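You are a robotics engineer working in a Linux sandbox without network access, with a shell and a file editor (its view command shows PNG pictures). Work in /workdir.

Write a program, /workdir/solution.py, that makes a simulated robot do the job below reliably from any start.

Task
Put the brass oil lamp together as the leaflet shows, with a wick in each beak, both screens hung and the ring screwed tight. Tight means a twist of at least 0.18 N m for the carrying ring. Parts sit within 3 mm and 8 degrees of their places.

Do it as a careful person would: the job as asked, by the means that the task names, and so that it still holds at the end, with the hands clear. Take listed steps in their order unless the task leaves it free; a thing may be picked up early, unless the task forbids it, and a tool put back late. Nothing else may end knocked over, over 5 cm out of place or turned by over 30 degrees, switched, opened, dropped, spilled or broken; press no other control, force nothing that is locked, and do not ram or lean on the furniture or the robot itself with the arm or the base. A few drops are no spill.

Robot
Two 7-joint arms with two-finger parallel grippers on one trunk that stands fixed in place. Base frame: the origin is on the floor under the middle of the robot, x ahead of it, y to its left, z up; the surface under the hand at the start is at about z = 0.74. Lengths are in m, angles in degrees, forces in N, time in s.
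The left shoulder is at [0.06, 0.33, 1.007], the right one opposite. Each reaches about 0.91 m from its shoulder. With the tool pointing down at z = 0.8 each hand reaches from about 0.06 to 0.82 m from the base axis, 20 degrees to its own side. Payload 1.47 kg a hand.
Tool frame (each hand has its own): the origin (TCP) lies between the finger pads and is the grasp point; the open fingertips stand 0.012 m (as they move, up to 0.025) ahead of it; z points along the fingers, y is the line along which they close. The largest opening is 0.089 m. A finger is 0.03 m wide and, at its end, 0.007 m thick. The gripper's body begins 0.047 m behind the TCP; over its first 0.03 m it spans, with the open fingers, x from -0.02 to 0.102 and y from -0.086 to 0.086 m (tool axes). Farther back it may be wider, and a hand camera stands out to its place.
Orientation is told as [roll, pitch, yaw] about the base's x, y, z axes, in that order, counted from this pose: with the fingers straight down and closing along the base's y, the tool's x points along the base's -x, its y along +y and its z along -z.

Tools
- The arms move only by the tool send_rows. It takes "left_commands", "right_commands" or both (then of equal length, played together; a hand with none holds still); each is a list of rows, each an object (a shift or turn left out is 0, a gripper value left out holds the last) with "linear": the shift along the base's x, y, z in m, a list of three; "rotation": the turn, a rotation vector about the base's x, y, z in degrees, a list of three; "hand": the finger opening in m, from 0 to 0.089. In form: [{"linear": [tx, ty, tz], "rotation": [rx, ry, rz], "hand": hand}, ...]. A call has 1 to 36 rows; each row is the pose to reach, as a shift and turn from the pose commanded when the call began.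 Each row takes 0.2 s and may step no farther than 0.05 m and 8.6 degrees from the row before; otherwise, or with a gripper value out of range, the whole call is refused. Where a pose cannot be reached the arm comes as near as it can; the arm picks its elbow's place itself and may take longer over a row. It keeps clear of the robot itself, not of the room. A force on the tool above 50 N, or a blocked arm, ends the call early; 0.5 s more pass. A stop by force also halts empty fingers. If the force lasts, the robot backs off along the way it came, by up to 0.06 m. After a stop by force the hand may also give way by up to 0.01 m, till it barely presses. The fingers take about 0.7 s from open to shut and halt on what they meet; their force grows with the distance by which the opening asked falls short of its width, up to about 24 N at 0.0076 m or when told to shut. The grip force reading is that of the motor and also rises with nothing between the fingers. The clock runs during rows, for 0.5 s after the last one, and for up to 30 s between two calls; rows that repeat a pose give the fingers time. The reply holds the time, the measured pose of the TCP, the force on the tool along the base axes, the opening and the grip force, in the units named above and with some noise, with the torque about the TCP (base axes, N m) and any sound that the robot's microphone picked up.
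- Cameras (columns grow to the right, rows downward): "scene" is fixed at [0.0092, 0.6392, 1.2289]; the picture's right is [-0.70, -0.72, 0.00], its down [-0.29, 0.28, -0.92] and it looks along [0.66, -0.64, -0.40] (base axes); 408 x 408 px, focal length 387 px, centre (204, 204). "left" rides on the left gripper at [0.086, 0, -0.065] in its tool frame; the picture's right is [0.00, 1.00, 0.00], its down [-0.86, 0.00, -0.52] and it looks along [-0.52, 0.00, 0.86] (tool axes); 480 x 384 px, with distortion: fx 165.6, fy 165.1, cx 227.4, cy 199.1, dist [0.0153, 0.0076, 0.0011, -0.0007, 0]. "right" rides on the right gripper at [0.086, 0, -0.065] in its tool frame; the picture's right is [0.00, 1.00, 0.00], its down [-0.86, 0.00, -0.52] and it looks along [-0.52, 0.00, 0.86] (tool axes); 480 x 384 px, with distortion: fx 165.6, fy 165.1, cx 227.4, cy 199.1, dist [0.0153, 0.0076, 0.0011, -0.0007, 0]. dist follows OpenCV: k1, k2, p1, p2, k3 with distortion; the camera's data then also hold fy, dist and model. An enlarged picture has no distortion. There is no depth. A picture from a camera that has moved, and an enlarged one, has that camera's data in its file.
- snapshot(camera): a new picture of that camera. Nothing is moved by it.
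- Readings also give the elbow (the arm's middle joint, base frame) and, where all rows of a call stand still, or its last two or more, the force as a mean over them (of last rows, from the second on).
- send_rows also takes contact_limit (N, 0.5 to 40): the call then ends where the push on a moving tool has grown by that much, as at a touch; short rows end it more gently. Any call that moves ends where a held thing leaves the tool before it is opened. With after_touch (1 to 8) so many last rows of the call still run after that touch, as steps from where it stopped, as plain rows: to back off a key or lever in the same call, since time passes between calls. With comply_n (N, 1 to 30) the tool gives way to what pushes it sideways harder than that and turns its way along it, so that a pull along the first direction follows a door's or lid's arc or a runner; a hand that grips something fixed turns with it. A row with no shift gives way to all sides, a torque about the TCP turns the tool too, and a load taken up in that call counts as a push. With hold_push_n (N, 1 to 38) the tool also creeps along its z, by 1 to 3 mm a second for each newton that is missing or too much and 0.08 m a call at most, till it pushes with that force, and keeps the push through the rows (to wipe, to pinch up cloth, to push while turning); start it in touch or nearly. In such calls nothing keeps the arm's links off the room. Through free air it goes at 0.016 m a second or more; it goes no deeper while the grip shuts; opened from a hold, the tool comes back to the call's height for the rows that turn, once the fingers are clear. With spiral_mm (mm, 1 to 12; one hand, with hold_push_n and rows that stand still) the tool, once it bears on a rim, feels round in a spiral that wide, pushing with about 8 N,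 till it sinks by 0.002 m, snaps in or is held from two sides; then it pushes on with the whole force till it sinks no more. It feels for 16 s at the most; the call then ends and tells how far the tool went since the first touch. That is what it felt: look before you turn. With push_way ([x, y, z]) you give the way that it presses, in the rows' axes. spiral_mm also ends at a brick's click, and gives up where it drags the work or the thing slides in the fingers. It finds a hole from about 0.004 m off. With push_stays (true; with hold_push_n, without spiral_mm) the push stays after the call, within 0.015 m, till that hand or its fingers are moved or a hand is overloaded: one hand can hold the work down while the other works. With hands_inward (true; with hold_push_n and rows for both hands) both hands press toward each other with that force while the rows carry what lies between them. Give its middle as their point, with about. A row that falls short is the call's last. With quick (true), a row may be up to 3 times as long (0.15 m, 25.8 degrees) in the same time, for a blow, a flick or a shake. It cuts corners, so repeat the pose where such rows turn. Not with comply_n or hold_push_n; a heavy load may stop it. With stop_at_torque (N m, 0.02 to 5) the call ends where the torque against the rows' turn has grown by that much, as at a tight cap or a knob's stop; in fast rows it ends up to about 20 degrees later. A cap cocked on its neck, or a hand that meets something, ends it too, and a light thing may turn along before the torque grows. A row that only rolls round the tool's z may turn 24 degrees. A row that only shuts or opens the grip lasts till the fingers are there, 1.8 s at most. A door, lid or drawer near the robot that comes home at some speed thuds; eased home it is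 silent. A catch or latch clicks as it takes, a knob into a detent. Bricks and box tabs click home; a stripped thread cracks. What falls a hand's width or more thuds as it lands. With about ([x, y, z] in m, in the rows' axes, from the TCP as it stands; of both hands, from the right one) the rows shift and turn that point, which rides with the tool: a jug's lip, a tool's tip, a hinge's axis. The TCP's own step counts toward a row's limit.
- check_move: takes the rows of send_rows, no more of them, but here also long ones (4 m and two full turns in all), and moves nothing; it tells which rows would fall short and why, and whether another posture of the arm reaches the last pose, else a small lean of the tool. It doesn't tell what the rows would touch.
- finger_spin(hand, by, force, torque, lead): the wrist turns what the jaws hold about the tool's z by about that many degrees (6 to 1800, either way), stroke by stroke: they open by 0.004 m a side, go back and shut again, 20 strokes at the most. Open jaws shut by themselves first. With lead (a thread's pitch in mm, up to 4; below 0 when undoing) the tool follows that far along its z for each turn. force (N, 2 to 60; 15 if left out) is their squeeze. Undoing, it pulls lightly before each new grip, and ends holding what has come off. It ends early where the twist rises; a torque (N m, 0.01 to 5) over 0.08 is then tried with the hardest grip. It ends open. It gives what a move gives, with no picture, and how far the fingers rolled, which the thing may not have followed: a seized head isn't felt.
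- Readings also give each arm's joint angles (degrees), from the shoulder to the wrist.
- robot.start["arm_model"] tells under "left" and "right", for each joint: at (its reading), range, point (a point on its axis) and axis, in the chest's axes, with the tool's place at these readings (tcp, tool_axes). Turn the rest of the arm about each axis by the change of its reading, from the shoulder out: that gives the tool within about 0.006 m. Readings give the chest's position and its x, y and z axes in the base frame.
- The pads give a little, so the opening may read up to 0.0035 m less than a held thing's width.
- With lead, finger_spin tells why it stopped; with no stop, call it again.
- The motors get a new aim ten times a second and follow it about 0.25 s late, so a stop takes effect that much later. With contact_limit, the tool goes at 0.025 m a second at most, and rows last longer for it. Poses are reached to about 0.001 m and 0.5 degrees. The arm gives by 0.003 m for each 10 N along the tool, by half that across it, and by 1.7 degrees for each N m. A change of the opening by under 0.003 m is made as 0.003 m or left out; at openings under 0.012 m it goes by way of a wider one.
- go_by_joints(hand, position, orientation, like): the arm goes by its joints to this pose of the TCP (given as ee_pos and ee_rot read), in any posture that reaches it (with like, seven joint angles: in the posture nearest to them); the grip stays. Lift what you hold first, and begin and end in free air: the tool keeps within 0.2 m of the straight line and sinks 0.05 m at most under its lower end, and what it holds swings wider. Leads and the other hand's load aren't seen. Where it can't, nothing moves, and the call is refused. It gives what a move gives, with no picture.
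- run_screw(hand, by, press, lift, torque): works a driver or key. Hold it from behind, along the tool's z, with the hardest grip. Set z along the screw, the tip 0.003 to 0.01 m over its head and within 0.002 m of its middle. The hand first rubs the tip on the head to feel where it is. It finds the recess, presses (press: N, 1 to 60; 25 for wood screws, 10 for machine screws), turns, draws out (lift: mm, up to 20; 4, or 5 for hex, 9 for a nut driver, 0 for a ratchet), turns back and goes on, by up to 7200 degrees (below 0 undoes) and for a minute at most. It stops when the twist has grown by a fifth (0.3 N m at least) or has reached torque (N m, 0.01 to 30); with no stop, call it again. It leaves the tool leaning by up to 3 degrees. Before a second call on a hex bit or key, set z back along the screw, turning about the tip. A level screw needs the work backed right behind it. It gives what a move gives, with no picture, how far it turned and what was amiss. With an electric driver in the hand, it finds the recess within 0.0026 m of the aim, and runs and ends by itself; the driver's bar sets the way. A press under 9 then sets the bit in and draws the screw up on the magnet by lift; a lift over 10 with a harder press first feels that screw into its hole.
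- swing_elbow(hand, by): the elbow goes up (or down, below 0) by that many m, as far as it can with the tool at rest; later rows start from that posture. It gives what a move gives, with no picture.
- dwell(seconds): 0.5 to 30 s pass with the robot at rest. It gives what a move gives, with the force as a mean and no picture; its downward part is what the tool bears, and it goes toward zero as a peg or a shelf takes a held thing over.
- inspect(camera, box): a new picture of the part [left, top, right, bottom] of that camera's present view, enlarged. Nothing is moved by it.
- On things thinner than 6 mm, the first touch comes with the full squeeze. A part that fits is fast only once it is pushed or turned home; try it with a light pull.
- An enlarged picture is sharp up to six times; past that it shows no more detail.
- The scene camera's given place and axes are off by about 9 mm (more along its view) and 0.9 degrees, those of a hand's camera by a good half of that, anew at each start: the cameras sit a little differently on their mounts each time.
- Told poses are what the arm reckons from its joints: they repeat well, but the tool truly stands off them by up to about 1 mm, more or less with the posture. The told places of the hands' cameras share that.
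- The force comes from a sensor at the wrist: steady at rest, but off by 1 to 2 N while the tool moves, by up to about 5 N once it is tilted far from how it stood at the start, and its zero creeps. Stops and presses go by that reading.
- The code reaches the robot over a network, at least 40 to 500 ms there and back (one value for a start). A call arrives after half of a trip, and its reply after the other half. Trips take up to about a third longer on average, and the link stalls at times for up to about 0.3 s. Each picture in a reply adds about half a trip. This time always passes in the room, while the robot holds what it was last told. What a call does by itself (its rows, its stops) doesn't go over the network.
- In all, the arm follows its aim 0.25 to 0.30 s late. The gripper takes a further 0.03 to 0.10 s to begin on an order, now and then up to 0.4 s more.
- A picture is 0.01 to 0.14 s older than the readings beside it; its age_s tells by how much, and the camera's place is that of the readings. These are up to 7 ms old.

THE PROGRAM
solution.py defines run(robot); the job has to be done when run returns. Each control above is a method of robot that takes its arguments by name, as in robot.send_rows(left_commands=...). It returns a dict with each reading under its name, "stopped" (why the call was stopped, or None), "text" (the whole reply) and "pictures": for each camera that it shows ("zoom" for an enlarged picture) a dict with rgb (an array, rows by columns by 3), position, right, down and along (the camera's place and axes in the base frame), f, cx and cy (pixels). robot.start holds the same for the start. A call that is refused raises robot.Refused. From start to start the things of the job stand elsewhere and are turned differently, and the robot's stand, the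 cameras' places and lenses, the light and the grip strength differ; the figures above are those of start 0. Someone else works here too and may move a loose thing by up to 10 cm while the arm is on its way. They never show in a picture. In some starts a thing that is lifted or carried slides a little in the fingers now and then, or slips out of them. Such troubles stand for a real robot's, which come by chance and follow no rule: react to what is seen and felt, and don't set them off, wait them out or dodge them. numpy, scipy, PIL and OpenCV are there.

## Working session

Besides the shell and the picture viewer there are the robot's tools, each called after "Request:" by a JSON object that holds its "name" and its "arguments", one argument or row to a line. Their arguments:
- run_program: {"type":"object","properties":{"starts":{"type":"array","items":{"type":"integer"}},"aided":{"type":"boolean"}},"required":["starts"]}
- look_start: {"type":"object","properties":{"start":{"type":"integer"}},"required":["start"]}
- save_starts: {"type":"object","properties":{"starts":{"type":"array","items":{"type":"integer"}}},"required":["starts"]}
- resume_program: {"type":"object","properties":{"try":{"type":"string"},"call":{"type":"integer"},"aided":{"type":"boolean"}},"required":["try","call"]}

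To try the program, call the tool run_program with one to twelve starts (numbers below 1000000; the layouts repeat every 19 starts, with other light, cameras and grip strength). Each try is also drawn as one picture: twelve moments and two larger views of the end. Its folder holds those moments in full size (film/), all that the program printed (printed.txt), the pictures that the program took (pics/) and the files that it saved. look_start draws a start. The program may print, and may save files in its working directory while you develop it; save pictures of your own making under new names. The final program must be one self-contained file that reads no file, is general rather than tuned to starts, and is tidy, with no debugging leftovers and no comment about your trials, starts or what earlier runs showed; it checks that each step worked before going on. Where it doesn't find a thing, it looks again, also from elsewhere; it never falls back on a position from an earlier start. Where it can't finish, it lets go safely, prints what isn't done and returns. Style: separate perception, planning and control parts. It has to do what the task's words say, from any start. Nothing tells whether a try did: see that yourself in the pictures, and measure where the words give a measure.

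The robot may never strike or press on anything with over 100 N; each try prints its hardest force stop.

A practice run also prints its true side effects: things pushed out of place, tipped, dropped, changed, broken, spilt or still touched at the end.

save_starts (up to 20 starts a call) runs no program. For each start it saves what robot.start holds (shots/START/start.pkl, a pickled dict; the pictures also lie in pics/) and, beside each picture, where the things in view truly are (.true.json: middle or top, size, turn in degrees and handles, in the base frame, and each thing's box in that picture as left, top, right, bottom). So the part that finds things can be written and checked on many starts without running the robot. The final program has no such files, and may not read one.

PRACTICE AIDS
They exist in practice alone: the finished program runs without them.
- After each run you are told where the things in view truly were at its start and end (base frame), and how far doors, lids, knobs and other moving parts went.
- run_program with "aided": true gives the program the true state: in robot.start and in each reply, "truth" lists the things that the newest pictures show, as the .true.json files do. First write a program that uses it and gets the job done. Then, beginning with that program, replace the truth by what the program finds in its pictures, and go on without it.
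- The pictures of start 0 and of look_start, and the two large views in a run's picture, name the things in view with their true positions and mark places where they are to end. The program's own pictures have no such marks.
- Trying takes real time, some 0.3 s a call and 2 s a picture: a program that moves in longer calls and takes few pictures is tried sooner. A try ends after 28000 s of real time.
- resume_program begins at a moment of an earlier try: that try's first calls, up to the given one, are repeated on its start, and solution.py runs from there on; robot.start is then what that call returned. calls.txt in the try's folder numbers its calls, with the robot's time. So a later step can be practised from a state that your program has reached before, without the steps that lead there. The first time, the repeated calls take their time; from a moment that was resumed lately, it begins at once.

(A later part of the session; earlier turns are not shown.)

```bash
cd /workdir && wc -l src/* && cat src/g_job.py
```

```text
   107 src/a_geometry.py
   126 src/b_shapes.py
   298 src/c_vision.py
   289 src/c_vision_find.py
   122 src/c_vision_track.py
   268 src/d_kinematics.py
   493 src/e_planning.py
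   138 src/f_control.py
   447 src/g_job.py
  2288 total


# ======================================================================================
# The job: moving about and looking
# ======================================================================================

SURVEY_WINDOWS = ((32, 70, 232, 230), (222, 70, 422, 230))
SURVEY_SHIFTS = ((0, 0), (0.07, 0.08), (-0.05, -0.1))


def travel(world, hand, posture):
    route = None if posture is None else plan_travel(world.space(hand), hand.q, posture, hand.boxes)
    if route is None:
        raise Mishap(f"the {hand.name} arm has no free way")
    for goal in route:
        hand.swing(goal)


def park(world, hand):
    if abs(hand.tool - hand.chain.forward(hand.home)[0]).max() > 0.02:
        travel(world, hand, hand.home)
    hand.open(FULL_OPENING)


def approach(world, reach):
    """Takes an empty hand to the entry of a piece of work, with its fingers set for it."""
    hand = reach.hand
    hand.open(min(hand.opening, reach.opening))
    travel(world, hand, reach.posture)
    hand.open(reach.opening)


def view_through(world, hand, windows):
    pictures = [hand.picture(window) for window in windows]
    blinds = []
    for each in world.hands:
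        poses, halves = hand_boxes(each.opening)
        blinds.append([column[:-2 if each is hand else None] for column in (each.tool @ poses, halves + MM)])
    return View(pictures, hand.camera, merged(blinds))


def look(world, hand, things, margin=0.012):
    """An enlarged view of the things."""
    corners = [carry(thing.frame, box_corners((thing.shape.boxes[0], thing.shape.boxes[1] + margin))) for thing in things]
    return view_through(world, hand, [hand.camera.window(hand.tool, np.vstack(corners))])


def look_twice(world, hand, things):
    """Views of the things from a hand and from the other one."""
    return [look(world, each, things) for each in (hand, world.other(hand))]


def survey(world, shift):
    """Views of the whole table from both hands."""
    views = []
    for hand in world.hands:
        park(world, world.other(hand))
        for lookout in lookouts(world.table, hand, shift):
            posture = plan_lookout(world, hand, *lookout)
            if posture is not None:
                travel(world, hand, posture)
                hand.open(FULL_OPENING)
                views.append(view_through(world, hand, SURVEY_WINDOWS))
    return views


def first_look(world):
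    """Finds the table and the things on it, and how the cameras sit."""
    hands, top, wide = world.hands, world.table.top, []
    world.things = [Thing(UNSEEN, pose((0.3, 0, top)))]
    for hand in hands:
        hand.move(raised(hand.tool, max(top + 0.35 - hand.tool[2, 3], 0)), stride=0.03)
    for hand in hands:
        tools = [tool_pose((0.4, hand.side * 0.25, top + 0.38), (0, 0, hand.side * yaw)) for yaw in (0, 10, 20)]
        travel(world, hand, plan_stop(hand, world.space(hand), tools, np.arange(3)))
        wide.append(view_through(world, hand, [(0, 0, *hand.camera.size)]))
        learn_table_colour(wide[-1])
    world.table = find_table(wide)
    world.things.append(find_leaflet(wide, world.table))
    for hand in hands:
        hand.home = plan_home(world, hand)
    views = survey(world, SURVEY_SHIFTS[0])
    scene = [find_leaflet(wide + views, world.table)]
    calibrate(views, scene, world.table)
    things = []
    for shift in (None, *SURVEY_SHIFTS[1:]):
        if missing(things):
            views += survey(world, shift) if shift else []
            things += find_things(missing(things), views, scene + things, world.table)
            fit(things, views, things + scene, (2, 1.5, 1, 1), [hand.camera for hand in hands])
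    world.things = [settle(thing) for thing in things] + [find_leaflet(wide + views, world.table)]
    world.lamp = world.loose(FOOT)


def missing(things):
    shapes = [thing.shape for thing in things]
    return [shape for shape, count in STOCK.items() for _ in range(count - shapes.count(shape))]


def find_lamp(world, views):
    """Finds the lamp again, where it was or elsewhere. Returns whether the views show it."""
    body = as_one(world.lamp)
    others = [thing for thing in world.things if thing not in world.lamp and thing.certain]
    if not confirm(body, views, others):
        body = next(iter(find_shape(body.shape, 1, views, others, world.table)), None)
    if body:
        shift_members(world.lamp, body)
    return body is not None


def take_stock(world):
    """Looks the table and the lamp over again, from other places too, for whatever is not where it was."""
    views, doubted = [], [part for part in world.lamp[1:] if not part.certain]
    world.lamp = [part for part in world.lamp if part not in doubted]
    for shift in SURVEY_SHIFTS:
        views += survey(world, shift)
        lamp_found = find_lamp(world, views)
        for thing in world.loose():
            if thing.shape.colour == BRASS and not (thing.certain and confirm(thing, views, world.things)):
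                world.things.remove(thing)
        shape = next_shape(world)
        for seat in free_seats(world, shape) if shape in missing(world.things) else ():
            part = Thing(shape, seat.frame)
            if seen_in_seat(part, views, world.things):
                world.things.append(part)
                world.lamp.append(part)
        world.things += map(settle, find_things(missing(world.things), views, world.things, world.table))
        if lamp_found and not missing(world.things):
            return


# ======================================================================================
# The job: handling parts
# ======================================================================================

RING_CLEARANCE = 0.058  # the opening at which the fingers turn freely round the ring
TIGHT, AIMED_TORQUE = 0.18, 0.29  # N m; under a much harder twist the whole lamp would turn


def pick(world, reach):
    """Grips a part on the table, looking at it on the way down. Returns the tool's pose at the entry."""
    hand, part = reach.hand, reach.target
    park(world, world.other(hand))
    approach(world, reach)
    way, planned, part.certain = reach.way, part.frame, False
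    try:
        for start, end in ((1, 0.45), (0.45, 0.06)):
            if not confirm(part, [look(world, hand, [part])], world.things):
                raise Mishap(f"the {part.shape.name} is not where it was")
            way = part.frame @ inverse(planned) @ reach.way
            legs = [(blend(way[-1], way[0], start), 1.5 * MM), (blend(way[-1], way[0], end), 5 * MM)]
            if met := hand.feel(legs + [(way[-1], 1.5 * MM)] * (start < 1), 4):
                if norm((hand.tool - way[-1])[:3, 3]) > 3 * MM:
                    raise Mishap(f"the hand met something over the {part.shape.name}")
        if met:
            hand.move(raised(hand.tool, 1.5 * MM))
        part.rest = part.frame
        hand.grasp(part, reach.grip)
    except Mishap:
        hand.open(reach.opening)
        hand.move(way[0])
        raise
    return way[0]


def pass_over(world, giver, seat):
    """Hands a held part to the other hand, in a grip with which that one can seat it. Returns whether it could."""
    part, taker = giver.load, world.other(giver)
    space = world.free_space(taker, world.lamp, [part])
    onward = [plan_place(taker, space, part.shape, seat, grip) for grip in GRIPS[part.shape]]
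    meeting = plan_meeting(world, giver, part, giver.grip, onward)
    if meeting is None:
        return False
    giving, taking = meeting
    travel(world, giver, giving.posture)
    approach(world, taking)
    views = look_twice(world, taker, [part])
    held = locate_load(part, giver.tool, views, world.things)
    fit([held], views, [thing for thing in world.things if thing is not part], cameras=[views[1].loosen()])
    way = held.frame @ giver.grip.tool @ inverse(giving.way[0]) @ taking.way
    try:
        taker.move(way[0], way[1])
        if taker.feel([(way[-1], 3 * MM)], 4):
            raise Mishap(f"the {taker.name} hand met something on its way to the {part.shape.name}")
        part.frame = held.frame
        taker.grasp(part, taking.grip)
    except Mishap:
        taker.open(taking.opening)
        taker.move(way[0])
        raise
    giver.open(giving.opening)
    giver.move(giver.tool @ inverse(giving.way[0]) @ giving.way[-1])
    park(world, giver)
    return True


def align(world, hand, seat):
    """Brings a held part just over its seat by what both hands see. Returns the tool's pose at the seat."""
    part = hand.load
    for height in (seat.depth + 14 * MM, seat.depth + 9 * MM):
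        things = [part, Thing(part.shape, raised(seat.frame, max(seat.depth - part.shape.height - 0.01, 0)))]
        views = look_twice(world, hand, things + [seat.host] * (seat.host.shape is not FOOT))
        held = locate_load(part, hand.tool, views, world.things)
        if not locate_lamp(world.lamp, views, [thing for thing in world.things if thing is not part], [held]):
            raise Mishap("the lamp is not where it was")
        hand.grip, part.frame = replace(hand.grip, tool=inverse(held.frame) @ hand.tool), held.frame
        goal = seated_tool(hand, seat)
        hand.move(raised(goal, max(hand.tool[2, 3] - goal[2, 3], height)), raised(goal, height), stride=5 * MM)
    return goal


def lower(hand, goal, seat):
    """Lowers a held part towards its seat, slowly where it may catch. Returns whether it has got there.

    A part that has slid in the fingers arrives early; it counts as seated once it is also held from the sides.
    """
    stop = release_height(hand.load.shape, seat)
    leeway = stop + (5 * MM if hand.load.shape is RING else 2.5 * MM)
    marks = ((max(seat.depth - 19 * MM, stop + 3 * MM), 1.3 * MM), (stop + 3 * MM, 5 * MM), (stop or -9 * MM, MM))
    for spiral in (2.5 * MM, 4.5 * MM, None):
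        start = hand.tool
        height = start[2, 3] - goal[2, 3]
        met = hand.feel([(raised(start, mark - height), stride) for mark, stride in marks if mark < height], 4.5)
        if hand.tool[2, 3] - goal[2, 3] < leeway:
            return met or seat.host.shape is FOOT
        if spiral:
            caught = hand.wriggle(spiral)
            if hand.tool[2, 3] - goal[2, 3] < -9 * MM:
                return False
            if hand.tool[2, 3] - goal[2, 3] < (9 * MM if caught else leeway):
                return True
    return False


def insert(world, hand, seat):
    """Puts a held part into its seat and keeps hold of it. Returns the tool's pose for that."""
    for _ in range(3):
        goal = align(world, hand, seat)
        if lower(hand, goal, seat):
            return goal
        hand.move(raised(hand.tool, goal[2, 3] + seat.depth + HOVER - hand.tool[2, 3]), stride=5 * MM)
    raise Mishap(f"the {hand.load.shape.name} does not go into its seat")


def screw_down(hand, goal):
    """Turns the ring, which the hand holds on the rod's thread, in half turns until it is tight."""
    ring, grip = hand.load, hand.grip
    for _ in range(16):
        rest = hand.torque
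        if hand.roll(180, 8, hold_push_n=3, stop_at_torque=0.12) or hand.torque - rest > 0.1:
            break
        hand.open(RING_CLEARANCE)
        hand.roll(-180, 20)
        hand.move(goal)
        hand.grasp(ring, grip)
    hand.open(grip.width + 0.012)
    rest = hand.torque
    hand.grasp(ring, grip)
    torques = [0.0]
    while len(torques) < 18 and np.mean(torques[-2:]) < AIMED_TORQUE:
        hand.roll(7, 7)
        torques.append(hand.torque - rest)
    return np.mean(torques[-2:]) > TIGHT + 0.03


def line_up(world, hand):
    """Swings the screen arm into line with the beaks by the screen that the hand holds in its socket."""
    font, arm = world.mounted(FONT)[0], world.mounted(ARM)[0]
    angle = wrap(heading(font.frame[:2, 0]) - heading(arm.frame[:2, 0]), np.pi / 2)
    motion = twist(np.r_[0, 0, 0, 0, 0, angle], arm.frame[:3, 3])
    eased = raised(hand.tool, 4 * MM)
    hand.move(eased, motion @ eased, stride=2 * MM)
    for part in [arm] + world.mounted(SCREEN):
        part.frame = motion @ part.frame


def put_on(world, place):
    """Mounts a held part on the lamp, draws back and looks whether it sits there."""
    hand, seat, part = place.hand, place.target, place.hand.load
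    travel(world, hand, np.r_[place.posture[:6], -160 * DEG * hand.chain.roll_sense] if part.shape is RING else place.posture)
    goal = insert(world, hand, seat)
    frame = goal @ inverse(hand.grip.tool)
    if part.shape is RING:
        world.tight = screw_down(hand, goal)
        frame = pose(frame[:3, 3], (hand.tool @ inverse(hand.grip.tool))[:3, :3])
    if part.shape is SCREEN:
        line_up(world, hand)
    hand.open(place.opening)
    part.frame = frame
    world.lamp.append(part)
    balance_arm(world.lamp)
    hand.move(raised(hand.tool, seat.depth + HOVER))
    views = look_twice(world, hand, [part] + [seat.host] * (seat.host.shape is not FOOT))
    part.certain = locate_lamp(world.lamp, views, world.things) and seen_in_seat(part, views, world.things) is not False
    if not part.certain:
        raise Mishap(f"the {part.shape.name} is not seen in its seat")


def put_down(world, place):
    """Sets a held part on the table."""
    hand, part, goal = place.hand, place.hand.load, place.way[-1]
    travel(world, hand, place.posture)
    hand.feel([(raised(goal, 6 * MM), 5 * MM), (raised(goal, -3 * MM), MM)], 3)
    hand.open(place.opening)
    settle(part)
    hand.move(place.way[0])
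    part.certain = confirm(part, [look(world, hand, [part])], world.things)
    if not part.certain:
        raise Mishap(f"the {part.shape.name} has not stayed where it was put")


def transfer(world, reach, seat):
    """Takes a part from the table to a seat, by way of the other hand if need be."""
    hand, shape = reach.hand, reach.target.shape
    hand.move(pick(world, reach), stride=0.01)
    place = plan_place(hand, world.space(hand, work=world.lamp), shape, seat, hand.grip)
    if (place is None or place.cost > PASSING) and pass_over(world, hand, seat):
        hand = world.other(hand)
        place = plan_place(hand, world.space(hand, work=world.lamp), shape, seat, hand.grip)
    if place is None:
        raise Mishap(f"the {shape.name} is not held in a way to seat it")
    (put_on if seat.host else put_down)(world, place)


def nudge(world, reach):
    """Pushes a part along the table with shut fingers, and looks for it anew."""
    hand, way = reach.hand, reach.way
    park(world, world.other(hand))
    approach(world, reach)
    if not hand.feel([(way[1], 5 * MM), (way[2], 2 * MM)], 4):
        reach.target.certain = False
        hand.feel([(way[-2], 3 * MM)], 8)
    hand.move(pose((way[-1] - way[-2])[:3, 3]) @ hand.tool)
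    take_stock(world)


def unload(world, hand):
    """Sets a held part down on a free spot, as it lay before or as it lies best."""
    part = hand.load
    seats = spare_seats(world, part, [natural_rest(part.shape), part.rest])
    place = cheapest(plan_place(hand, world.space(hand), part.shape, seat, hand.grip) for seat in seats)
    if place is None:
        raise Mishap(f"there is no room for the {part.shape.name}")
    put_down(world, place)


# ======================================================================================
# The job: its steps
# ======================================================================================

ORDER = (BALUSTER, DISH, BEAD, FONT, WICK, COVER, ARM, SCREEN, RING)


def next_shape(world):
    return next((shape for shape in ORDER if len(world.mounted(shape)) < STOCK[shape]), None)


def make_room(world):
    """Brings the foot to a site that both hands reach well, and clears that first."""
    foot = world.lamp[0]
    world.site, blocking = choose_site(world)
    for hand in world.hands:
        hand.home = plan_home(world, hand)
    for part in blocking:
        plan = plan_aside(world, part)
        if plan is None:
            raise Mishap(f"no hand can move the {part.shape.name} aside")
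        transfer(world, *plan)
    if norm(world.site - foot.frame[:3, 3]) > 2 * MM:
        reach, lift = plan_shift(world)
        if reach is None:
            raise Mishap("no hand can move the foot")
        hand = reach.hand
        pick(world, reach)
        goal = pose((world.site - foot.frame[:3, 3]) * (1, 1, 0)) @ hand.tool
        hand.move(raised(hand.tool, lift + 4 * MM), stride=4 * MM)
        hand.move(raised(goal, lift + 4 * MM), stride=0.012)
        hand.feel([(raised(goal, 8 * MM), 4 * MM), (raised(goal, -8 * MM), MM)], 7)
        hand.open(reach.opening)
        foot.frame = pose((*foot.frame[:2, 3], world.table.top))
        hand.move(raised(goal, 0.085))
        if not confirm(foot, [look(world, hand, [foot])], world.things):
            raise Mishap("the foot is not where it was put")


def mount_next(world):
    """Puts the next part on the lamp, or moves something that keeps the hands from it."""
    shape = next_shape(world)
    parts = world.loose(shape)
    if not parts:
        raise Mishap(f"no {shape.name} is to be seen")
    if plan := plan_fetch(world, parts, free_seats(world, shape)) or plan_clearing(world, parts):
        transfer(world, *plan)
    elif reach := cheapest(plan_nudge(world, part) for part in parts):
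        nudge(world, reach)
    else:
        raise Mishap(f"no hand can get the {shape.name} to its seat")


def recover(world):
    for hand in world.hands:
        if hand.load:
            park(world, world.other(hand))
            unload(world, hand)
    take_stock(world)


def assemble(world):
    first_look(world)
    if not world.lamp:
        raise Mishap("the foot is not to be seen")
    ready, troubled, mishaps = False, False, 0
    for _ in range(40):
        try:
            if troubled:
                recover(world)
            troubled = False
            if not ready:
                make_room(world)
                ready = True
            if next_shape(world) is None:
                return
            mount_next(world)
        except Mishap as mishap:
            print(f"Trying again: {mishap}.")
            troubled, mishaps = True, mishaps + 1
            if mishaps > 8:
                raise


def run(robot):
    readings = dict(robot.start)
    hands = [Hand(robot, name, readings) for name in ("left", "right")]
    world = World(Table(0.2, 0.9, min(-0.55, hands[1].read("elbow")[1] - 0.12), 0.7), hands)
    try:
        assemble(world)
    except Mishap as mishap:
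        print(f"Giving up: {mishap}.")
    for hand in hands:
        try:
            if hand.load:
                unload(world, hand)
            park(world, hand)
        except Mishap as mishap:
            print(f"The {hand.name} hand could not be cleared: {mishap}.")
    undone = [f"{shape.name} not mounted" for shape in missing(world.lamp) if shape in ORDER] + ["ring not tight"] * (not world.tight)
    print("Not done: " + ", ".join(undone) + "." if undone else "The lamp is put together.")
```

```bash
cd /workdir && cat src/e_planning.py
```

```text
# ======================================================================================
# Planning: grips, seats and the ways to them
# ======================================================================================


@dataclass(eq=False)
class Grip:
    """The tool's pose in a part's frame, the width between the pads and the middle of their contact."""
    tool: np.ndarray
    width: float
    contact: np.ndarray
    cost: float = 0.0


def grips(width, contact, leans, depth, shift=0, axes=np.eye(4), cost=0.0):
    """Grips that close along y of `axes`, with the camera on either side (sizes in mm, leans in degrees).

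    The tool points down and leans over to the +x side. The fingertips reach `depth` past the contact,
    and the pads' middle lies `shift` beside it, towards their upper edge.
    """
    contact, pad = MM * np.array(contact, float), pose((shift * MM, 0, depth * MM - fingertip(width * MM)))
    return [Grip(pose(contact) @ axes @ spin(Y, lean * DEG) @ TOOL_DOWN @ pad @ spin(Z, flip), width * MM, contact, cost)
            for lean in leans for flip in (0, np.pi)]


def about_z(degrees):
    return spin(Z, degrees * DEG)


GRIPS = {
    FOOT: grips(7, (0, 0, 180), (0,), 14) + grips(7, (0, 0, 180), (25, 50), 14, cost=0.2),
    BALUSTER: grips(24, (0, 0, 37), (37, 42), 8) + grips(33, (0, 0, 12), (70, 85, 100), 7, 5, cost=0.5)
    + grips(33, (0, 0, 12), (130, 180), 7, cost=0.5),
    DISH: grips(22, (0, 0, 19.5), (37, 42), 6, 7),
    BEAD: grips(26.4, (0, 0, 10), (35, 40), 5, 9) + grips(26.4, (0, 0, 10), (75, 90), 8, 6, cost=0.5),
    FONT: grips(53, (0, 0, 26), (0,), 4, axes=about_z(45)) + grips(53, (0, 0, 26), (30,), 5, 3, about_z(45), 0.3)
    + grips(53, (0, 0, 26), (180,), 2.5, axes=about_z(45), cost=0.5),
    WICK: grips(11.8, (0, 0, 20), (0,), 5.5) + grips(11.8, (0, 0, 22), (25,), 4.8, cost=0.3)
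    + grips(11.8, (0, 0, 23.5), (45,), 3.2, -12.8, cost=0.5) + grips(11.8, (0, 0, 20), (98,), 4.5, 10.5, cost=0.3),
    COVER: grips(21, (0, 0, 25), (0,), 9) + grips(21, (0, 0, 25), (25, 45), 5.5, 7, cost=0.3)
    + grips(54, (0, 0, 1.5), (120, 150, 180), 6, cost=0.5),
    ARM: grips(20.8, (0, 0, 14), (0,), 10) + grips(20.8, (0, 0, 15), (-25, 25), 6, cost=0.3)
    + [grip for turn in range(30, 180, 30) for grip in grips(20.8, (0, 0, 17), (0,), 5, axes=about_z(turn), cost=0.3)]
    + [grip for side in (1, -1) for roll, width in ((0, 5.6), (90, 6.9))
       for grip in grips(width, (side * 48, 0, 7), (0, 180), 4, axes=spin(X, roll * DEG), cost=0.5)],
    SCREEN: grips(48, (-1, 0, 1.6), (20, 35, 50, 67, 80, 90), 8) + grips(48, (-1, 0, 8), (20, 35, 50), 6, cost=0.3)
    + grips(48, (-1, 0, 1.6), (50, 67, 80, 90), 5, cost=0.4) + grips(48, (-1, 0, 1.6), (20, 35, 50), 6, -9, cost=0.4)
    + [grip for roll in (33, -33) for grip in grips(53.5, (-1, 0, 1.3), (50, 67, 85, 100), 6, 0, spin(X, roll * DEG), 0.7)]
    + grips(8.6, (-14, 0, 8), (-90,), 8, cost=0.3) + grips(8.6, (-14, 0, 8), (-110, -70), 4, cost=0.5)
    + [grip for way in (-90, -60, -30, 0, 30, 60, 90)
       for grip in grips(1.9, (-1, 10 * np.sin(way * DEG), -23), (180 - way,), 6, axes=about_z(90), cost=0.7)],
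    RING: grips(6, (0, 0, 53), (0,), 11) + grips(40.8, (0, 0, 36.3), (100,), 4.5, -9, about_z(90))
    + grips(40.8, (0, 0, 36.3), (80, 90, 115), 2.5, -9, about_z(90), 0.4),
}
STACK = {BALUSTER: 40 * MM, DISH: 78 * MM, BEAD: 98 * MM, FONT: 118 * MM, COVER: 148 * MM, ARM: 174 * MM, RING: 196 * MM}
SPARES = ((16 * MM, 0.0), (8 * MM, 0.4))  # how much wider than a part the fingers open, and the cost of that
HOVER = 0.025
GOOD_ENOUGH, PASSING, NO_WAY = 1.2, 4.0, 100.0  # costs: of a plan that needs no rival, of a handover, of no plan


@dataclass(eq=False)
class Seat:
    """Where a part is to go, on a host or else on the table, and how deep it goes in there."""
    host: Thing | None
    local: np.ndarray
    depth: float

    @property
    def frame(self):
        return self.host.frame @ self.local if self.host else self.local

    def frames(self, shape):
        """All the poses in which a part of this shape fills the seat; on the table it may face any way."""
        frames = self.frame @ symmetries(shape)
        if self.host or (self.frame[2, 2] > 0.99 and not shape.order):
            return frames
        turns = [twist(np.r_[0, 0, 0, 0, 0, yaw], carry(self.frame, shape.middle)) for yaw in np.arange(12) * 30 * DEG]
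        return np.concatenate([turn @ frames for turn in turns])


@dataclass(eq=False)
class Reach:
    """A hand's way into a piece of work: tool poses from the entry to the work, and the posture at the entry."""
    cost: float
    hand: object
    target: object
    grip: Grip
    opening: float
    way: np.ndarray
    posture: np.ndarray


def cheapest(options):
    return min((option for option in options if option), key=lambda option: option.cost, default=None)


def symmetries(shape):
    count = shape.order or 24
    return np.array([spin(Z, 2 * np.pi * i / count) for i in range(count)])


def backed(tools, directions, distances):
    """For each tool pose, the poses at these distances from it along its direction."""
    ways = np.repeat(tools[:, None], len(distances), axis=1)
    ways[..., :3, 3] += np.broadcast_to(directions, (len(tools), 3))[:, None] * np.array(distances)[:, None]
    return ways


def tightness(gaps, roomy=0.012):
    """The cost of passing things so closely."""
    return np.where(gaps > 1.5 * MM, 1.5 * (1 - np.minimum(gaps / roomy, 1)) ** 2, np.inf)


def way_gap(space, ways, boxes):
    """The least gap of the hand along each way; the work, at its end, is looked at first."""
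    gaps = np.full(len(ways), AMPLE)
    for step in reversed(range(ways.shape[1])):
        open_ways = np.flatnonzero(gaps > 0)
        gaps[open_ways] = np.minimum(gaps[open_ways], space.hand_gap(ways[open_ways, step], boxes))
    return gaps


def best_postures(space, ways):
    """For each way, the best posture at its entry and the cost of following it from there (inf if it can't)."""
    postures, costs = np.zeros((len(ways), 7)), np.full(len(ways), np.inf)
    if len(ways) == 0:
        return postures, costs
    chain = space.chain
    entries, index = chain.postures(ways[:, 0])
    q, slack, gap = entries, np.full(len(index), np.inf), np.full(len(index), AMPLE)
    for step in range(ways.shape[1]):
        if len(q) == 0:
            return postures, costs
        q, arrived = chain.track(q, ways[index, step], rounds=6)
        slack, gap = np.minimum(slack, chain.slack(q)), np.minimum(gap, space.arm_gap(q))
        keep = arrived & (slack > 0) & (gap > 3 * MM)
        entries, index, q, slack, gap = entries[keep], index[keep], q[keep], slack[keep], gap[keep]
    strain = 1.5 * (1 - np.minimum(slack / (25 * DEG), 1)) ** 2 + tightness(gap, AMPLE)
    strain += abs(entries[:, [2, 4, 6]]) @ (0.1, 0.15, 0.03)
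    for k in np.argsort(-strain):
        postures[index[k]], costs[index[k]] = entries[k], strain[k]
    return postures, costs


def best_reach(hand, space, target, grip, ways, extras=0.0):
    """The best of the ways to take or leave a part with a grip, or None."""
    near = norm(ways[..., :3, 3] - 0.25 * ways[..., :3, 2] - hand.chain.shoulder).max(axis=1) < 0.75
    near &= space.floor_gap(ways[:, -1], hand_boxes(grip.width)) > MM
    ways, extras = ways[near], np.broadcast_to(extras, len(ways))[near]
    options = np.array([tightness(way_gap(space, ways, hand_boxes(grip.width + spare))) + cost for spare, cost in SPARES])
    costs = grip.cost + extras + options.min(axis=0)
    usable = np.flatnonzero(np.isfinite(costs))
    postures, strains = best_postures(space, ways[usable])
    if not np.isfinite(strains).any():
        return None
    best = np.argmin(costs[usable] + strains)
    k = usable[best]
    opening = grip.width + SPARES[np.argmin(options[:, k])][0]
    return Reach(costs[k] + strains[best], hand, target, grip, opening, ways[k], postures[best])


def plan_pick(hand, space, part, grip):
    """The best way to take a part off the table with a grip: straight down, or along the tool."""
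    tools = part.frame @ symmetries(part.shape) @ grip.tool
    tools = tools[tools[:, 2, 2] < -0.3]
    leaning = tools[tools[:, 2, 2] > -0.97]
    distances = (0.085, 0.05, 0.02, 0)
    ways = np.concatenate([backed(tools, Z, distances), backed(leaning, unit(0.4 * Z - leaning[:, :3, 2]), distances)])
    return best_reach(hand, space, part, grip, ways, 0.3 * (np.arange(len(ways)) >= len(tools)))


def plan_place(hand, space, shape, seat, grip):
    """The best way to lower a part into its seat with a grip."""
    tools = seat.frames(shape) @ grip.tool
    upright = tools[:, 2, 2] < (-0.99 if shape is RING and seat.host else 0.15)
    heights = np.r_[seat.depth + HOVER, np.linspace(seat.depth, 0, int(seat.depth / 0.05) + 2)]
    return best_reach(hand, space, seat, grip, backed(tools[upright], Z, heights + release_height(shape, seat)))


def release_height(shape, seat):
    """How far over its seat a part is let go: with the font on the rod, the rod's tip would meet the palm."""
    return 2 * MM if shape is FONT and seat.host else 0.0


@dataclass
class World:
    """What is known of the table, the things on it and the hands.

    `lamp` lists the foot and what is on it; `site` is where it is to be built.
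    """
    table: Table
    hands: list
    things: list = field(default_factory=list)
    lamp: list = field(default_factory=list)
    site: np.ndarray = field(default_factory=lambda: np.array([0.5, 0, TABLE_TOP]))
    tight: bool = False

    def other(self, hand):
        return self.hands[hand is self.hands[0]]

    def loose(self, shape=None):
        held = [hand.load for hand in self.hands]
        return [thing for thing in self.things if thing not in self.lamp + held and shape in (None, thing.shape)]

    def mounted(self, shape):
        return [thing for thing in self.lamp if thing.shape is shape]

    def space(self, hand, posture=None, work=(), ignoring=()):
        """The room for a hand, with the other arm where it is or else in the given posture."""
        other = self.other(hand)
        tools, links = other.chain.spheres(other.q if posture is None else posture)
        things = [thing for thing in self.things if thing not in (hand.load, *work, *ignoring)]
        things.append(Thing(hand_shape(round(other.opening / MM)), tools[0]))
        return Space(hand.chain, self.table, np.vstack([links[0], other.chain.column()]), cloud_of(things), cloud_of(work))

    def free_space(self, hand, work=(), ignoring=()):
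        """The room for a hand once the other one is out of the way."""
        return self.space(hand, self.other(hand).home, work, ignoring)


def cloud_of(things):
    return np.vstack([np.empty((0, 4))] + [thing.cloud for thing in things])


def free_seats(world, shape):
    """The seats on the lamp that wait for a part of this shape."""
    foot = world.lamp[0]
    if shape is WICK:
        seats = [Seat(world.mounted(FONT)[0], turn @ WICK_SOCKET, 11.6 * MM) for turn in symmetries(FONT)]
    elif shape is SCREEN:
        # The arm tips on the rod: a socket sinks under a screen, and it stands high while the other one is loaded.
        arm, sag = world.mounted(ARM)[0], 74 * MM * ARM_TIP
        sunk, depth = inverse(arm.frame) @ raised(levelled(arm), -sag), 13.3 * MM + sag * (1 + len(world.mounted(SCREEN)))
        seats = [Seat(arm, sunk @ turn @ SCREEN_SOCKET, depth) for turn in symmetries(ARM)]
    else:
        host = world.mounted(FONT)[0] if shape is ARM else foot
        # The screen arm is to lie square to the right hand's reach, so that this hand gets at both its ends.
        turn = heading(foot.frame[:3, 3] - world.hands[1].chain.shoulder) + np.pi / 2 - heading(host.frame[:2, 0])
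        turn -= wrap(turn, np.pi / 2) * (shape is ARM)
        height = foot.frame[2, 3] + STACK[shape] - host.frame[2, 3]
        seats = [Seat(host, pose(height * Z) @ spin(Z, turn), FOOT.height - STACK[shape])]
    return [seat for seat in seats if all(norm(seat.frame[:3, 3] - part.frame[:3, 3]) > 0.02 for part in world.mounted(shape))]


def plan_fetch(world, parts, seats):
    """Shares the seats out among the parts. Returns the easiest pick and its seat, or None.

    The hand that picks a part can seat it, or else pass it to the other hand.
    """
    shape = parts[0].shape

    @cache
    def room(hand, part):
        return world.free_space(hand, [part]) if part else world.free_space(hand, world.lamp, parts)

    @cache
    def pick(hand, part, grip):
        return plan_pick(hand, room(hand, part), part, grip)

    @cache
    def place(hand, seat, grip):
        return plan_place(hand, room(hand, None), shape, seat, grip)

    def route(part, seat):
        picks, best, least = [], None, NO_WAY
        for grip in sorted(GRIPS[shape], key=lambda grip: grip.cost):
            if least < GOOD_ENOUGH + 2 * grip.cost:
                break
            for option in filter(None, (pick(hand, part, grip) for hand in world.hands)):
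                picks.append(option)
                onward = option.cost < least and place(option.hand, seat, grip)
                if onward and option.cost + onward.cost < least:
                    best, least = option, option.cost + onward.cost
        for option in sorted(picks, key=lambda option: option.cost)[:8]:
            if option.cost + PASSING < least:
                onward = [place(world.other(option.hand), seat, grip) for grip in GRIPS[shape]]
                if plan_meeting(world, option.hand, part, option.grip, onward):
                    return option.cost + PASSING, option
        return least, best

    routes = [[route(part, seat) for seat in seats] for part in parts]
    costs = np.array([[cost for cost, _ in row] for row in routes])
    i, j = min(zip(*linear_sum_assignment(costs)), key=lambda pair: costs[pair])
    return (routes[i][j][1], seats[j]) if costs[i, j] < NO_WAY else None


def mating_grips(shape, held, onward):
    """How the other hand can take a held part, clear of the hand that holds it: (cost, place, way in the part's frame)."""
    holding = Thing(hand_shape(round(held.width / MM)), held.tool).cloud
    parting = np.vstack([Thing(hand_shape(round((held.width + SPARES[1][0]) / MM)), held.tool @ pose(-back * Z)).cloud
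                         for back in (0, 0.015, 0.04)])
    options = []
    for place in filter(None, onward):
        tools = symmetries(shape) @ place.grip.tool
        ways = backed(tools, -tools[:, :3, 2], (0.085, 0.04, 0.015, 0))
        open_hand = hand_boxes(place.grip.width + SPARES[0][0])
        gaps = box_gap(ways.reshape(-1, 4, 4), open_hand, holding).reshape(len(ways), -1).min(axis=1)
        gaps = np.minimum(gaps, box_gap(tools, hand_boxes(place.grip.width), np.vstack([holding, parting])))
        if gaps.max() > 2.5 * MM:
            options.append((place.cost + tightness(gaps.max()), place, ways[np.argmax(gaps)]))
    return sorted(options, key=lambda option: option[0])


def plan_meeting(world, giver, part, held, onward):
    """Where one hand passes a part to the other, for one of the onward places: the ways of both, or None."""
    taker, table, random = world.other(giver), world.table, np.random.default_rng(0)
    spaces = {hand: world.free_space(hand, ignoring=[part]) for hand in world.hands}
    giving = backed(held.tool[None], -held.tool[:3, 2], (0, 0.04, 0.085))[0]
    for _, place, taking in mating_grips(part.shape, held, onward)[:3]:
        frames = np.tile(np.eye(4), (6000, 1, 1))
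        frames[:, :3, :3] = Rotation.random(len(frames), random).as_matrix()
        frames[:, :3, 3] = random.uniform((table.front + 0.06, -0.25, table.top + 0.1), (0.62, 0.25, table.top + 0.32), (len(frames), 3))
        sides = ((giver, giving, held, SPARES[1][0]), (taker, taking, place.grip, SPARES[0][0]))
        for hand, way, _, _ in sides:
            ahead = frames[:, :3, :3] @ way[0, :3, 2]
            frames = frames[(ahead[:, 2] < 0.1) & (ahead[:, 0] > -0.3) & (ahead[:, 1] * hand.side < 0.1)]
        frames = frames[:250]
        costs, postures = 3 * (frames[:, 2, 3] - table.top), []
        for hand, way, grip, spare in sides:
            ways, boxes = frames[:, None] @ way, hand_boxes(grip.width + spare)
            gaps = np.minimum(way_gap(spaces[hand], ways[:, [0, -1]], boxes), spaces[hand].floor_gap(ways[:, -1], boxes))
            entries, strains = best_postures(spaces[hand], ways)
            costs = costs + strains + 2 * tightness(gaps - 0.015)
            postures.append(entries)
        for k in np.argsort(costs)[:min(np.isfinite(costs).sum(), 10)]:
            arrived = taker.chain.track(postures[1][k], frames[k] @ taking[-1:], rounds=8)[0]
            if world.space(taker, postures[0][k], ignoring=[part]).arm_gap(np.vstack([postures[1][k], arrived])).min() > 0.01:
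                return [Reach(costs[k], hand, part, grip, grip.width + spare, frames[k] @ way, entries[k])
                        for (hand, way, grip, spare), entries in zip(sides, postures)]
    return None


def distances_to(things, spots):
    """How far each spot on the table is from each thing, seen from above."""
    return np.array([cKDTree(thing.cloud[:, :2]).query(spots[:, :2])[0] for thing in things])


def choose_site(world):
    """Where to build the lamp: in good reach of both hands and away from the parts that go on late.

    Returns the foot's place and the parts that have to be set aside for it.
    """
    foot, table = world.lamp[0], world.table
    spots = level_grid(np.arange(max(table.front + 0.08, 0.36), 0.64, 0.01), np.arange(-0.16, 0.17, 0.01)).reshape(-1, 3)
    spots = np.vstack([foot.frame[:3, 3], spots])
    things = world.loose()
    distances = distances_to(things, spots)
    blocking = distances < 0.072
    blocking[:, 0] = False
    costs = 0.7 * (np.arange(len(spots)) > 0) + 3 * abs(spots[:, 1])
    for hand in world.hands:
        costs += (np.maximum(norm((spots - hand.chain.shoulder)[:, :2]) - 0.54, 0) / 0.05) ** 2
    for thing, distance, blocks in zip(things, distances, blocking):
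        late = thing.shape in (WICK, COVER, ARM, SCREEN, RING)
        crowding = (1.5 if late else 0.3) * np.maximum(1 - (distance - 0.07) / (0.08 if late else 0.04), 0) ** 2
        moving = np.inf if thing.shape not in GRIPS else 1.5 if thing.frame[2, 2] > 0.99 else 3.0
        costs += np.where(blocks, moving, crowding)
    best = np.argmin(costs)
    return spots[best], [thing for thing, blocks in zip(things, blocking) if blocks[best]]


def spare_seats(world, part, frames):
    """Free spots on the table for a part that lies as in these poses, near it and well away from the lamp's site."""
    table, shape = world.table, part.shape
    spots = level_grid(np.arange(table.front, table.back, 0.03), np.arange(table.right, table.left, 0.03)).reshape(-1, 3)
    room = distances_to([thing for thing in world.things if thing is not part], spots).min(axis=0) - shape.radius
    reach = np.min([norm(spots - hand.chain.shoulder) for hand in world.hands], axis=0)
    costs = norm((spots - part.middle)[:, :2]) + 4 * np.maximum(0.06 - room, 0) + 2 * np.maximum(reach - 0.55, 0)
    costs += 10 * (~table.holds(spots, shape.radius + 0.04) | (room < 0.025) | (norm(spots - world.site) < shape.radius + 0.15))
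    seats = []
    for _ in range(2):
        spot = spots[np.argmin(costs)]
        costs += 5 * (norm(spots - spot) < 0.15)
        for frame in frames:
            low = np.r_[carry(frame, shape.middle)[:2], carry(frame, shape.vertices)[:, 2].min()]
            seats.append(Seat(None, pose(spot - low) @ frame, 0.05))
    return seats


def natural_rest(shape):
    """How a part is best left on the table: upright, or a screen face up on its hook."""
    return spin(Y, -67 * DEG) if shape is SCREEN else np.eye(4)


def plan_aside(world, part):
    """The pick and the spare seat for moving a loose part out of the way, or None."""
    return plan_fetch(world, [part], spare_seats(world, part, [part.frame, natural_rest(part.shape)]))


def plan_clearing(world, parts):
    """A move that may free one of these parts: that of a close neighbour, or of the part itself. None if there is none."""
    points = cloud_of(parts)
    others = [thing for thing in world.loose() if thing.shape in GRIPS and thing not in parts]
    gaps = {thing: distances_to([thing], points).min() for thing in others}
    crowding = sorted((thing for thing in others if gaps[thing] < 0.05), key=gaps.get)
    return next(filter(None, (plan_aside(world, thing) for thing in crowding + parts)), None)


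def plan_nudge(world, part, length=0.07):
    """How shut fingers can push a part along the table into more room, or None."""
    table, boxes, points = world.table, hand_boxes(0.0), part.cloud[:, :3]
    things = [thing for thing in world.things if thing is not part]
    tree, top = cKDTree(cloud_of(things)[:, :3]), points[:, 2].max() - table.top
    turns = np.array([about_z(yaw) @ spin(Y, lean * DEG) @ TOOL_DOWN @ about_z(roll) @ pose(-fingertip(0.0) * Z)
                      for yaw in range(0, 360, 30) for lean in (0, 25, 45) for roll in range(0, 360 if lean else 1, 90)])
    turns[:, 2, 3] -= (turns[:, 2, :3] @ box_corners(boxes).T).min(axis=1) + turns[:, 2, 3]
    ways, costs = [], []
    for way in np.c_[circle(1, 12), np.zeros(12)]:
        end = part.middle + length * way
        gaps = [tree.query(points + share * length * way, distance_upper_bound=0.01)[0].min() for share in (0, 0.15, 0.4, 0.7, 1)]
        if min(gaps[1:]) < min(gaps[0], 3 * MM) or not table.holds(end, part.shape.radius + 0.02):
            continue
        room = distances_to(things, points + length * way).min()
        crowding = 30 * max(0.05 - room, 0) + 30 * max(0.2 - norm((end - world.site)[:2]), 0)
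        start = (part.middle + way * (np.min((points - part.middle) @ way) - 0.021)) * (1, 1, 0)
        steps = [(0, 0.085), (0, 0.03), (0, 0), (0.03, 0), (0.06, 0), (length + 0.01, 0), (length, 0.085)]
        for height in (1.5 * MM, 12 * MM)[:1 + (top > 0.018)]:
            ways.append(np.stack([pose(start + along * way + (table.top + height + up) * Z) @ turns for along, up in steps], axis=1))
            costs.append(crowding + 40 * height + 2 * (1 + turns[:, 2, 2]) + 0.7 * (1 - abs(turns[:, :3, 1] @ way)))
    options = []
    for hand in world.hands if ways else ():
        space, order = world.free_space(hand, ignoring=[part]), np.argsort(np.concatenate(costs))
        paths = np.concatenate(ways)[order]
        totals = np.concatenate(costs)[order] + tightness(box_gap(paths[:, 2], boxes, part.cloud), 5 * MM)
        totals += tightness(way_gap(space, paths, boxes))
        usable = np.argsort(totals)[:min(np.isfinite(totals).sum(), 60)]
        options += [Reach(totals[k] + strain, hand, part, None, 0.0, paths[k], posture)
                    for k, posture, strain in zip(usable, *best_postures(space, paths[usable])) if np.isfinite(strain)]
    return cheapest(options)


def plan_shift(world):
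    """How a hand takes the foot by its rod to the site: the pick, and the least height that clears the things."""
    foot = world.lamp[0]
    shift = (world.site - foot.frame[:3, 3]) * (1, 1, 0)
    path = foot.frame[:3, 3] + np.linspace(0, 1, 40)[:, None] * shift
    passed = [thing for thing, distance in zip(world.loose(), distances_to(world.loose(), path)) if distance.min() < 0.07]
    lift = max([thing.cloud[:, 2].max() - world.table.top + 0.004 for thing in passed], default=0) + 0.008
    picks = []
    for hand, grip in itertools.product(world.hands, GRIPS[FOOT]):
        tools = foot.frame @ symmetries(FOOT) @ grip.tool
        steps = [(0.085, 0), (0, 0), (lift, 0), (lift, 0.33), (lift, 0.67), (lift, 1), (0, 1), (0.085, 1)]
        ways = np.stack([pose(height * Z + share * shift) @ tools for height, share in steps], axis=1)
        picks.append(best_reach(hand, world.free_space(hand, ignoring=[foot]), foot, grip, ways))
    pick = cheapest(picks)
    return pick and replace(pick, way=pick.way[:2]), lift


def seated_tool(hand, seat):
    """The tool's pose that brings its load into a seat with the least turn."""
    part = hand.load
    if part.shape.order and part.shape is not RING:
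        frames = seat.frame @ symmetries(part.shape)
        return frames[np.argmin(norm(turn_between(part.frame, frames)))] @ hand.grip.tool
    turn = Rotation.align_vectors(seat.frame[:3, 2], part.frame[:3, 2])[0].as_matrix()
    return pose(seat.frame[:3, 3], turn @ part.frame[:3, :3]) @ hand.grip.tool


def plan_stop(hand, space, tools, extras):
    """The best posture for waiting with open fingers at one of these tool poses, or None."""
    postures, costs = best_postures(space, np.array(tools)[:, None])
    costs += extras + tightness(space.hand_gap(np.array(tools), hand_boxes(FULL_OPENING)) - 0.01)
    return postures[np.argmin(costs)] if np.isfinite(costs).any() else None


def plan_home(world, hand):
    """Where a hand waits, out of the other one's way, with its camera on the lamp's site."""
    options = list(itertools.product((0.31, 0.35), (0.38, 0.34, 0.30), (15, 5, -5)))
    tools = []
    for x, y, tilt in options:
        place = np.array([x, hand.side * y, world.table.top + 0.37])
        tools.append(pose(place) @ spin(Z, heading(world.site - place)) @ spin(Y, -tilt * DEG) @ TOOL_DOWN)
    posture = plan_stop(hand, world.space(hand), tools, np.array(options) @ (2, -6, -0.02))
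    return hand.home if posture is None else posture


def plan_lookout(world, hand, eye, yaw, dip):
    """The posture that puts a hand's camera at or near a point, looking this way, or None."""
    options = list(itertools.product((0, 10, 20), (0, 0.04, 0.08)))
    mount, tools = hand.camera.told, []
    for turn, back in options:
        frame = spin(Z, hand.side * (yaw + turn) * DEG) @ spin(Y, dip * DEG - np.arcsin(mount[2, 2])) @ TOOL_DOWN
        tools.append(pose(eye - back * X - carry(frame, mount[:3, 3])) @ frame)
    return plan_stop(hand, world.space(hand), tools, np.array(options) @ (0.06, 15))


def lookouts(table, hand, shift):
    """Where a hand's camera surveys its half of the table from: places, yaws and dips (degrees)."""
    middle = np.array([table.front, table.right + (0.86 if hand.side > 0 else 0.38), table.top + 0.385])
    return [(middle + (x + shift[0], hand.side * (y + shift[1]), 0), yaw, dip)
            for x, y, yaw, dip in ((0.02, 0, 0, 58), (0.14, -0.07, 10, 50), (0.47, -0.03, 170, 66), (0.30, 0.03, 180, 59))]
```

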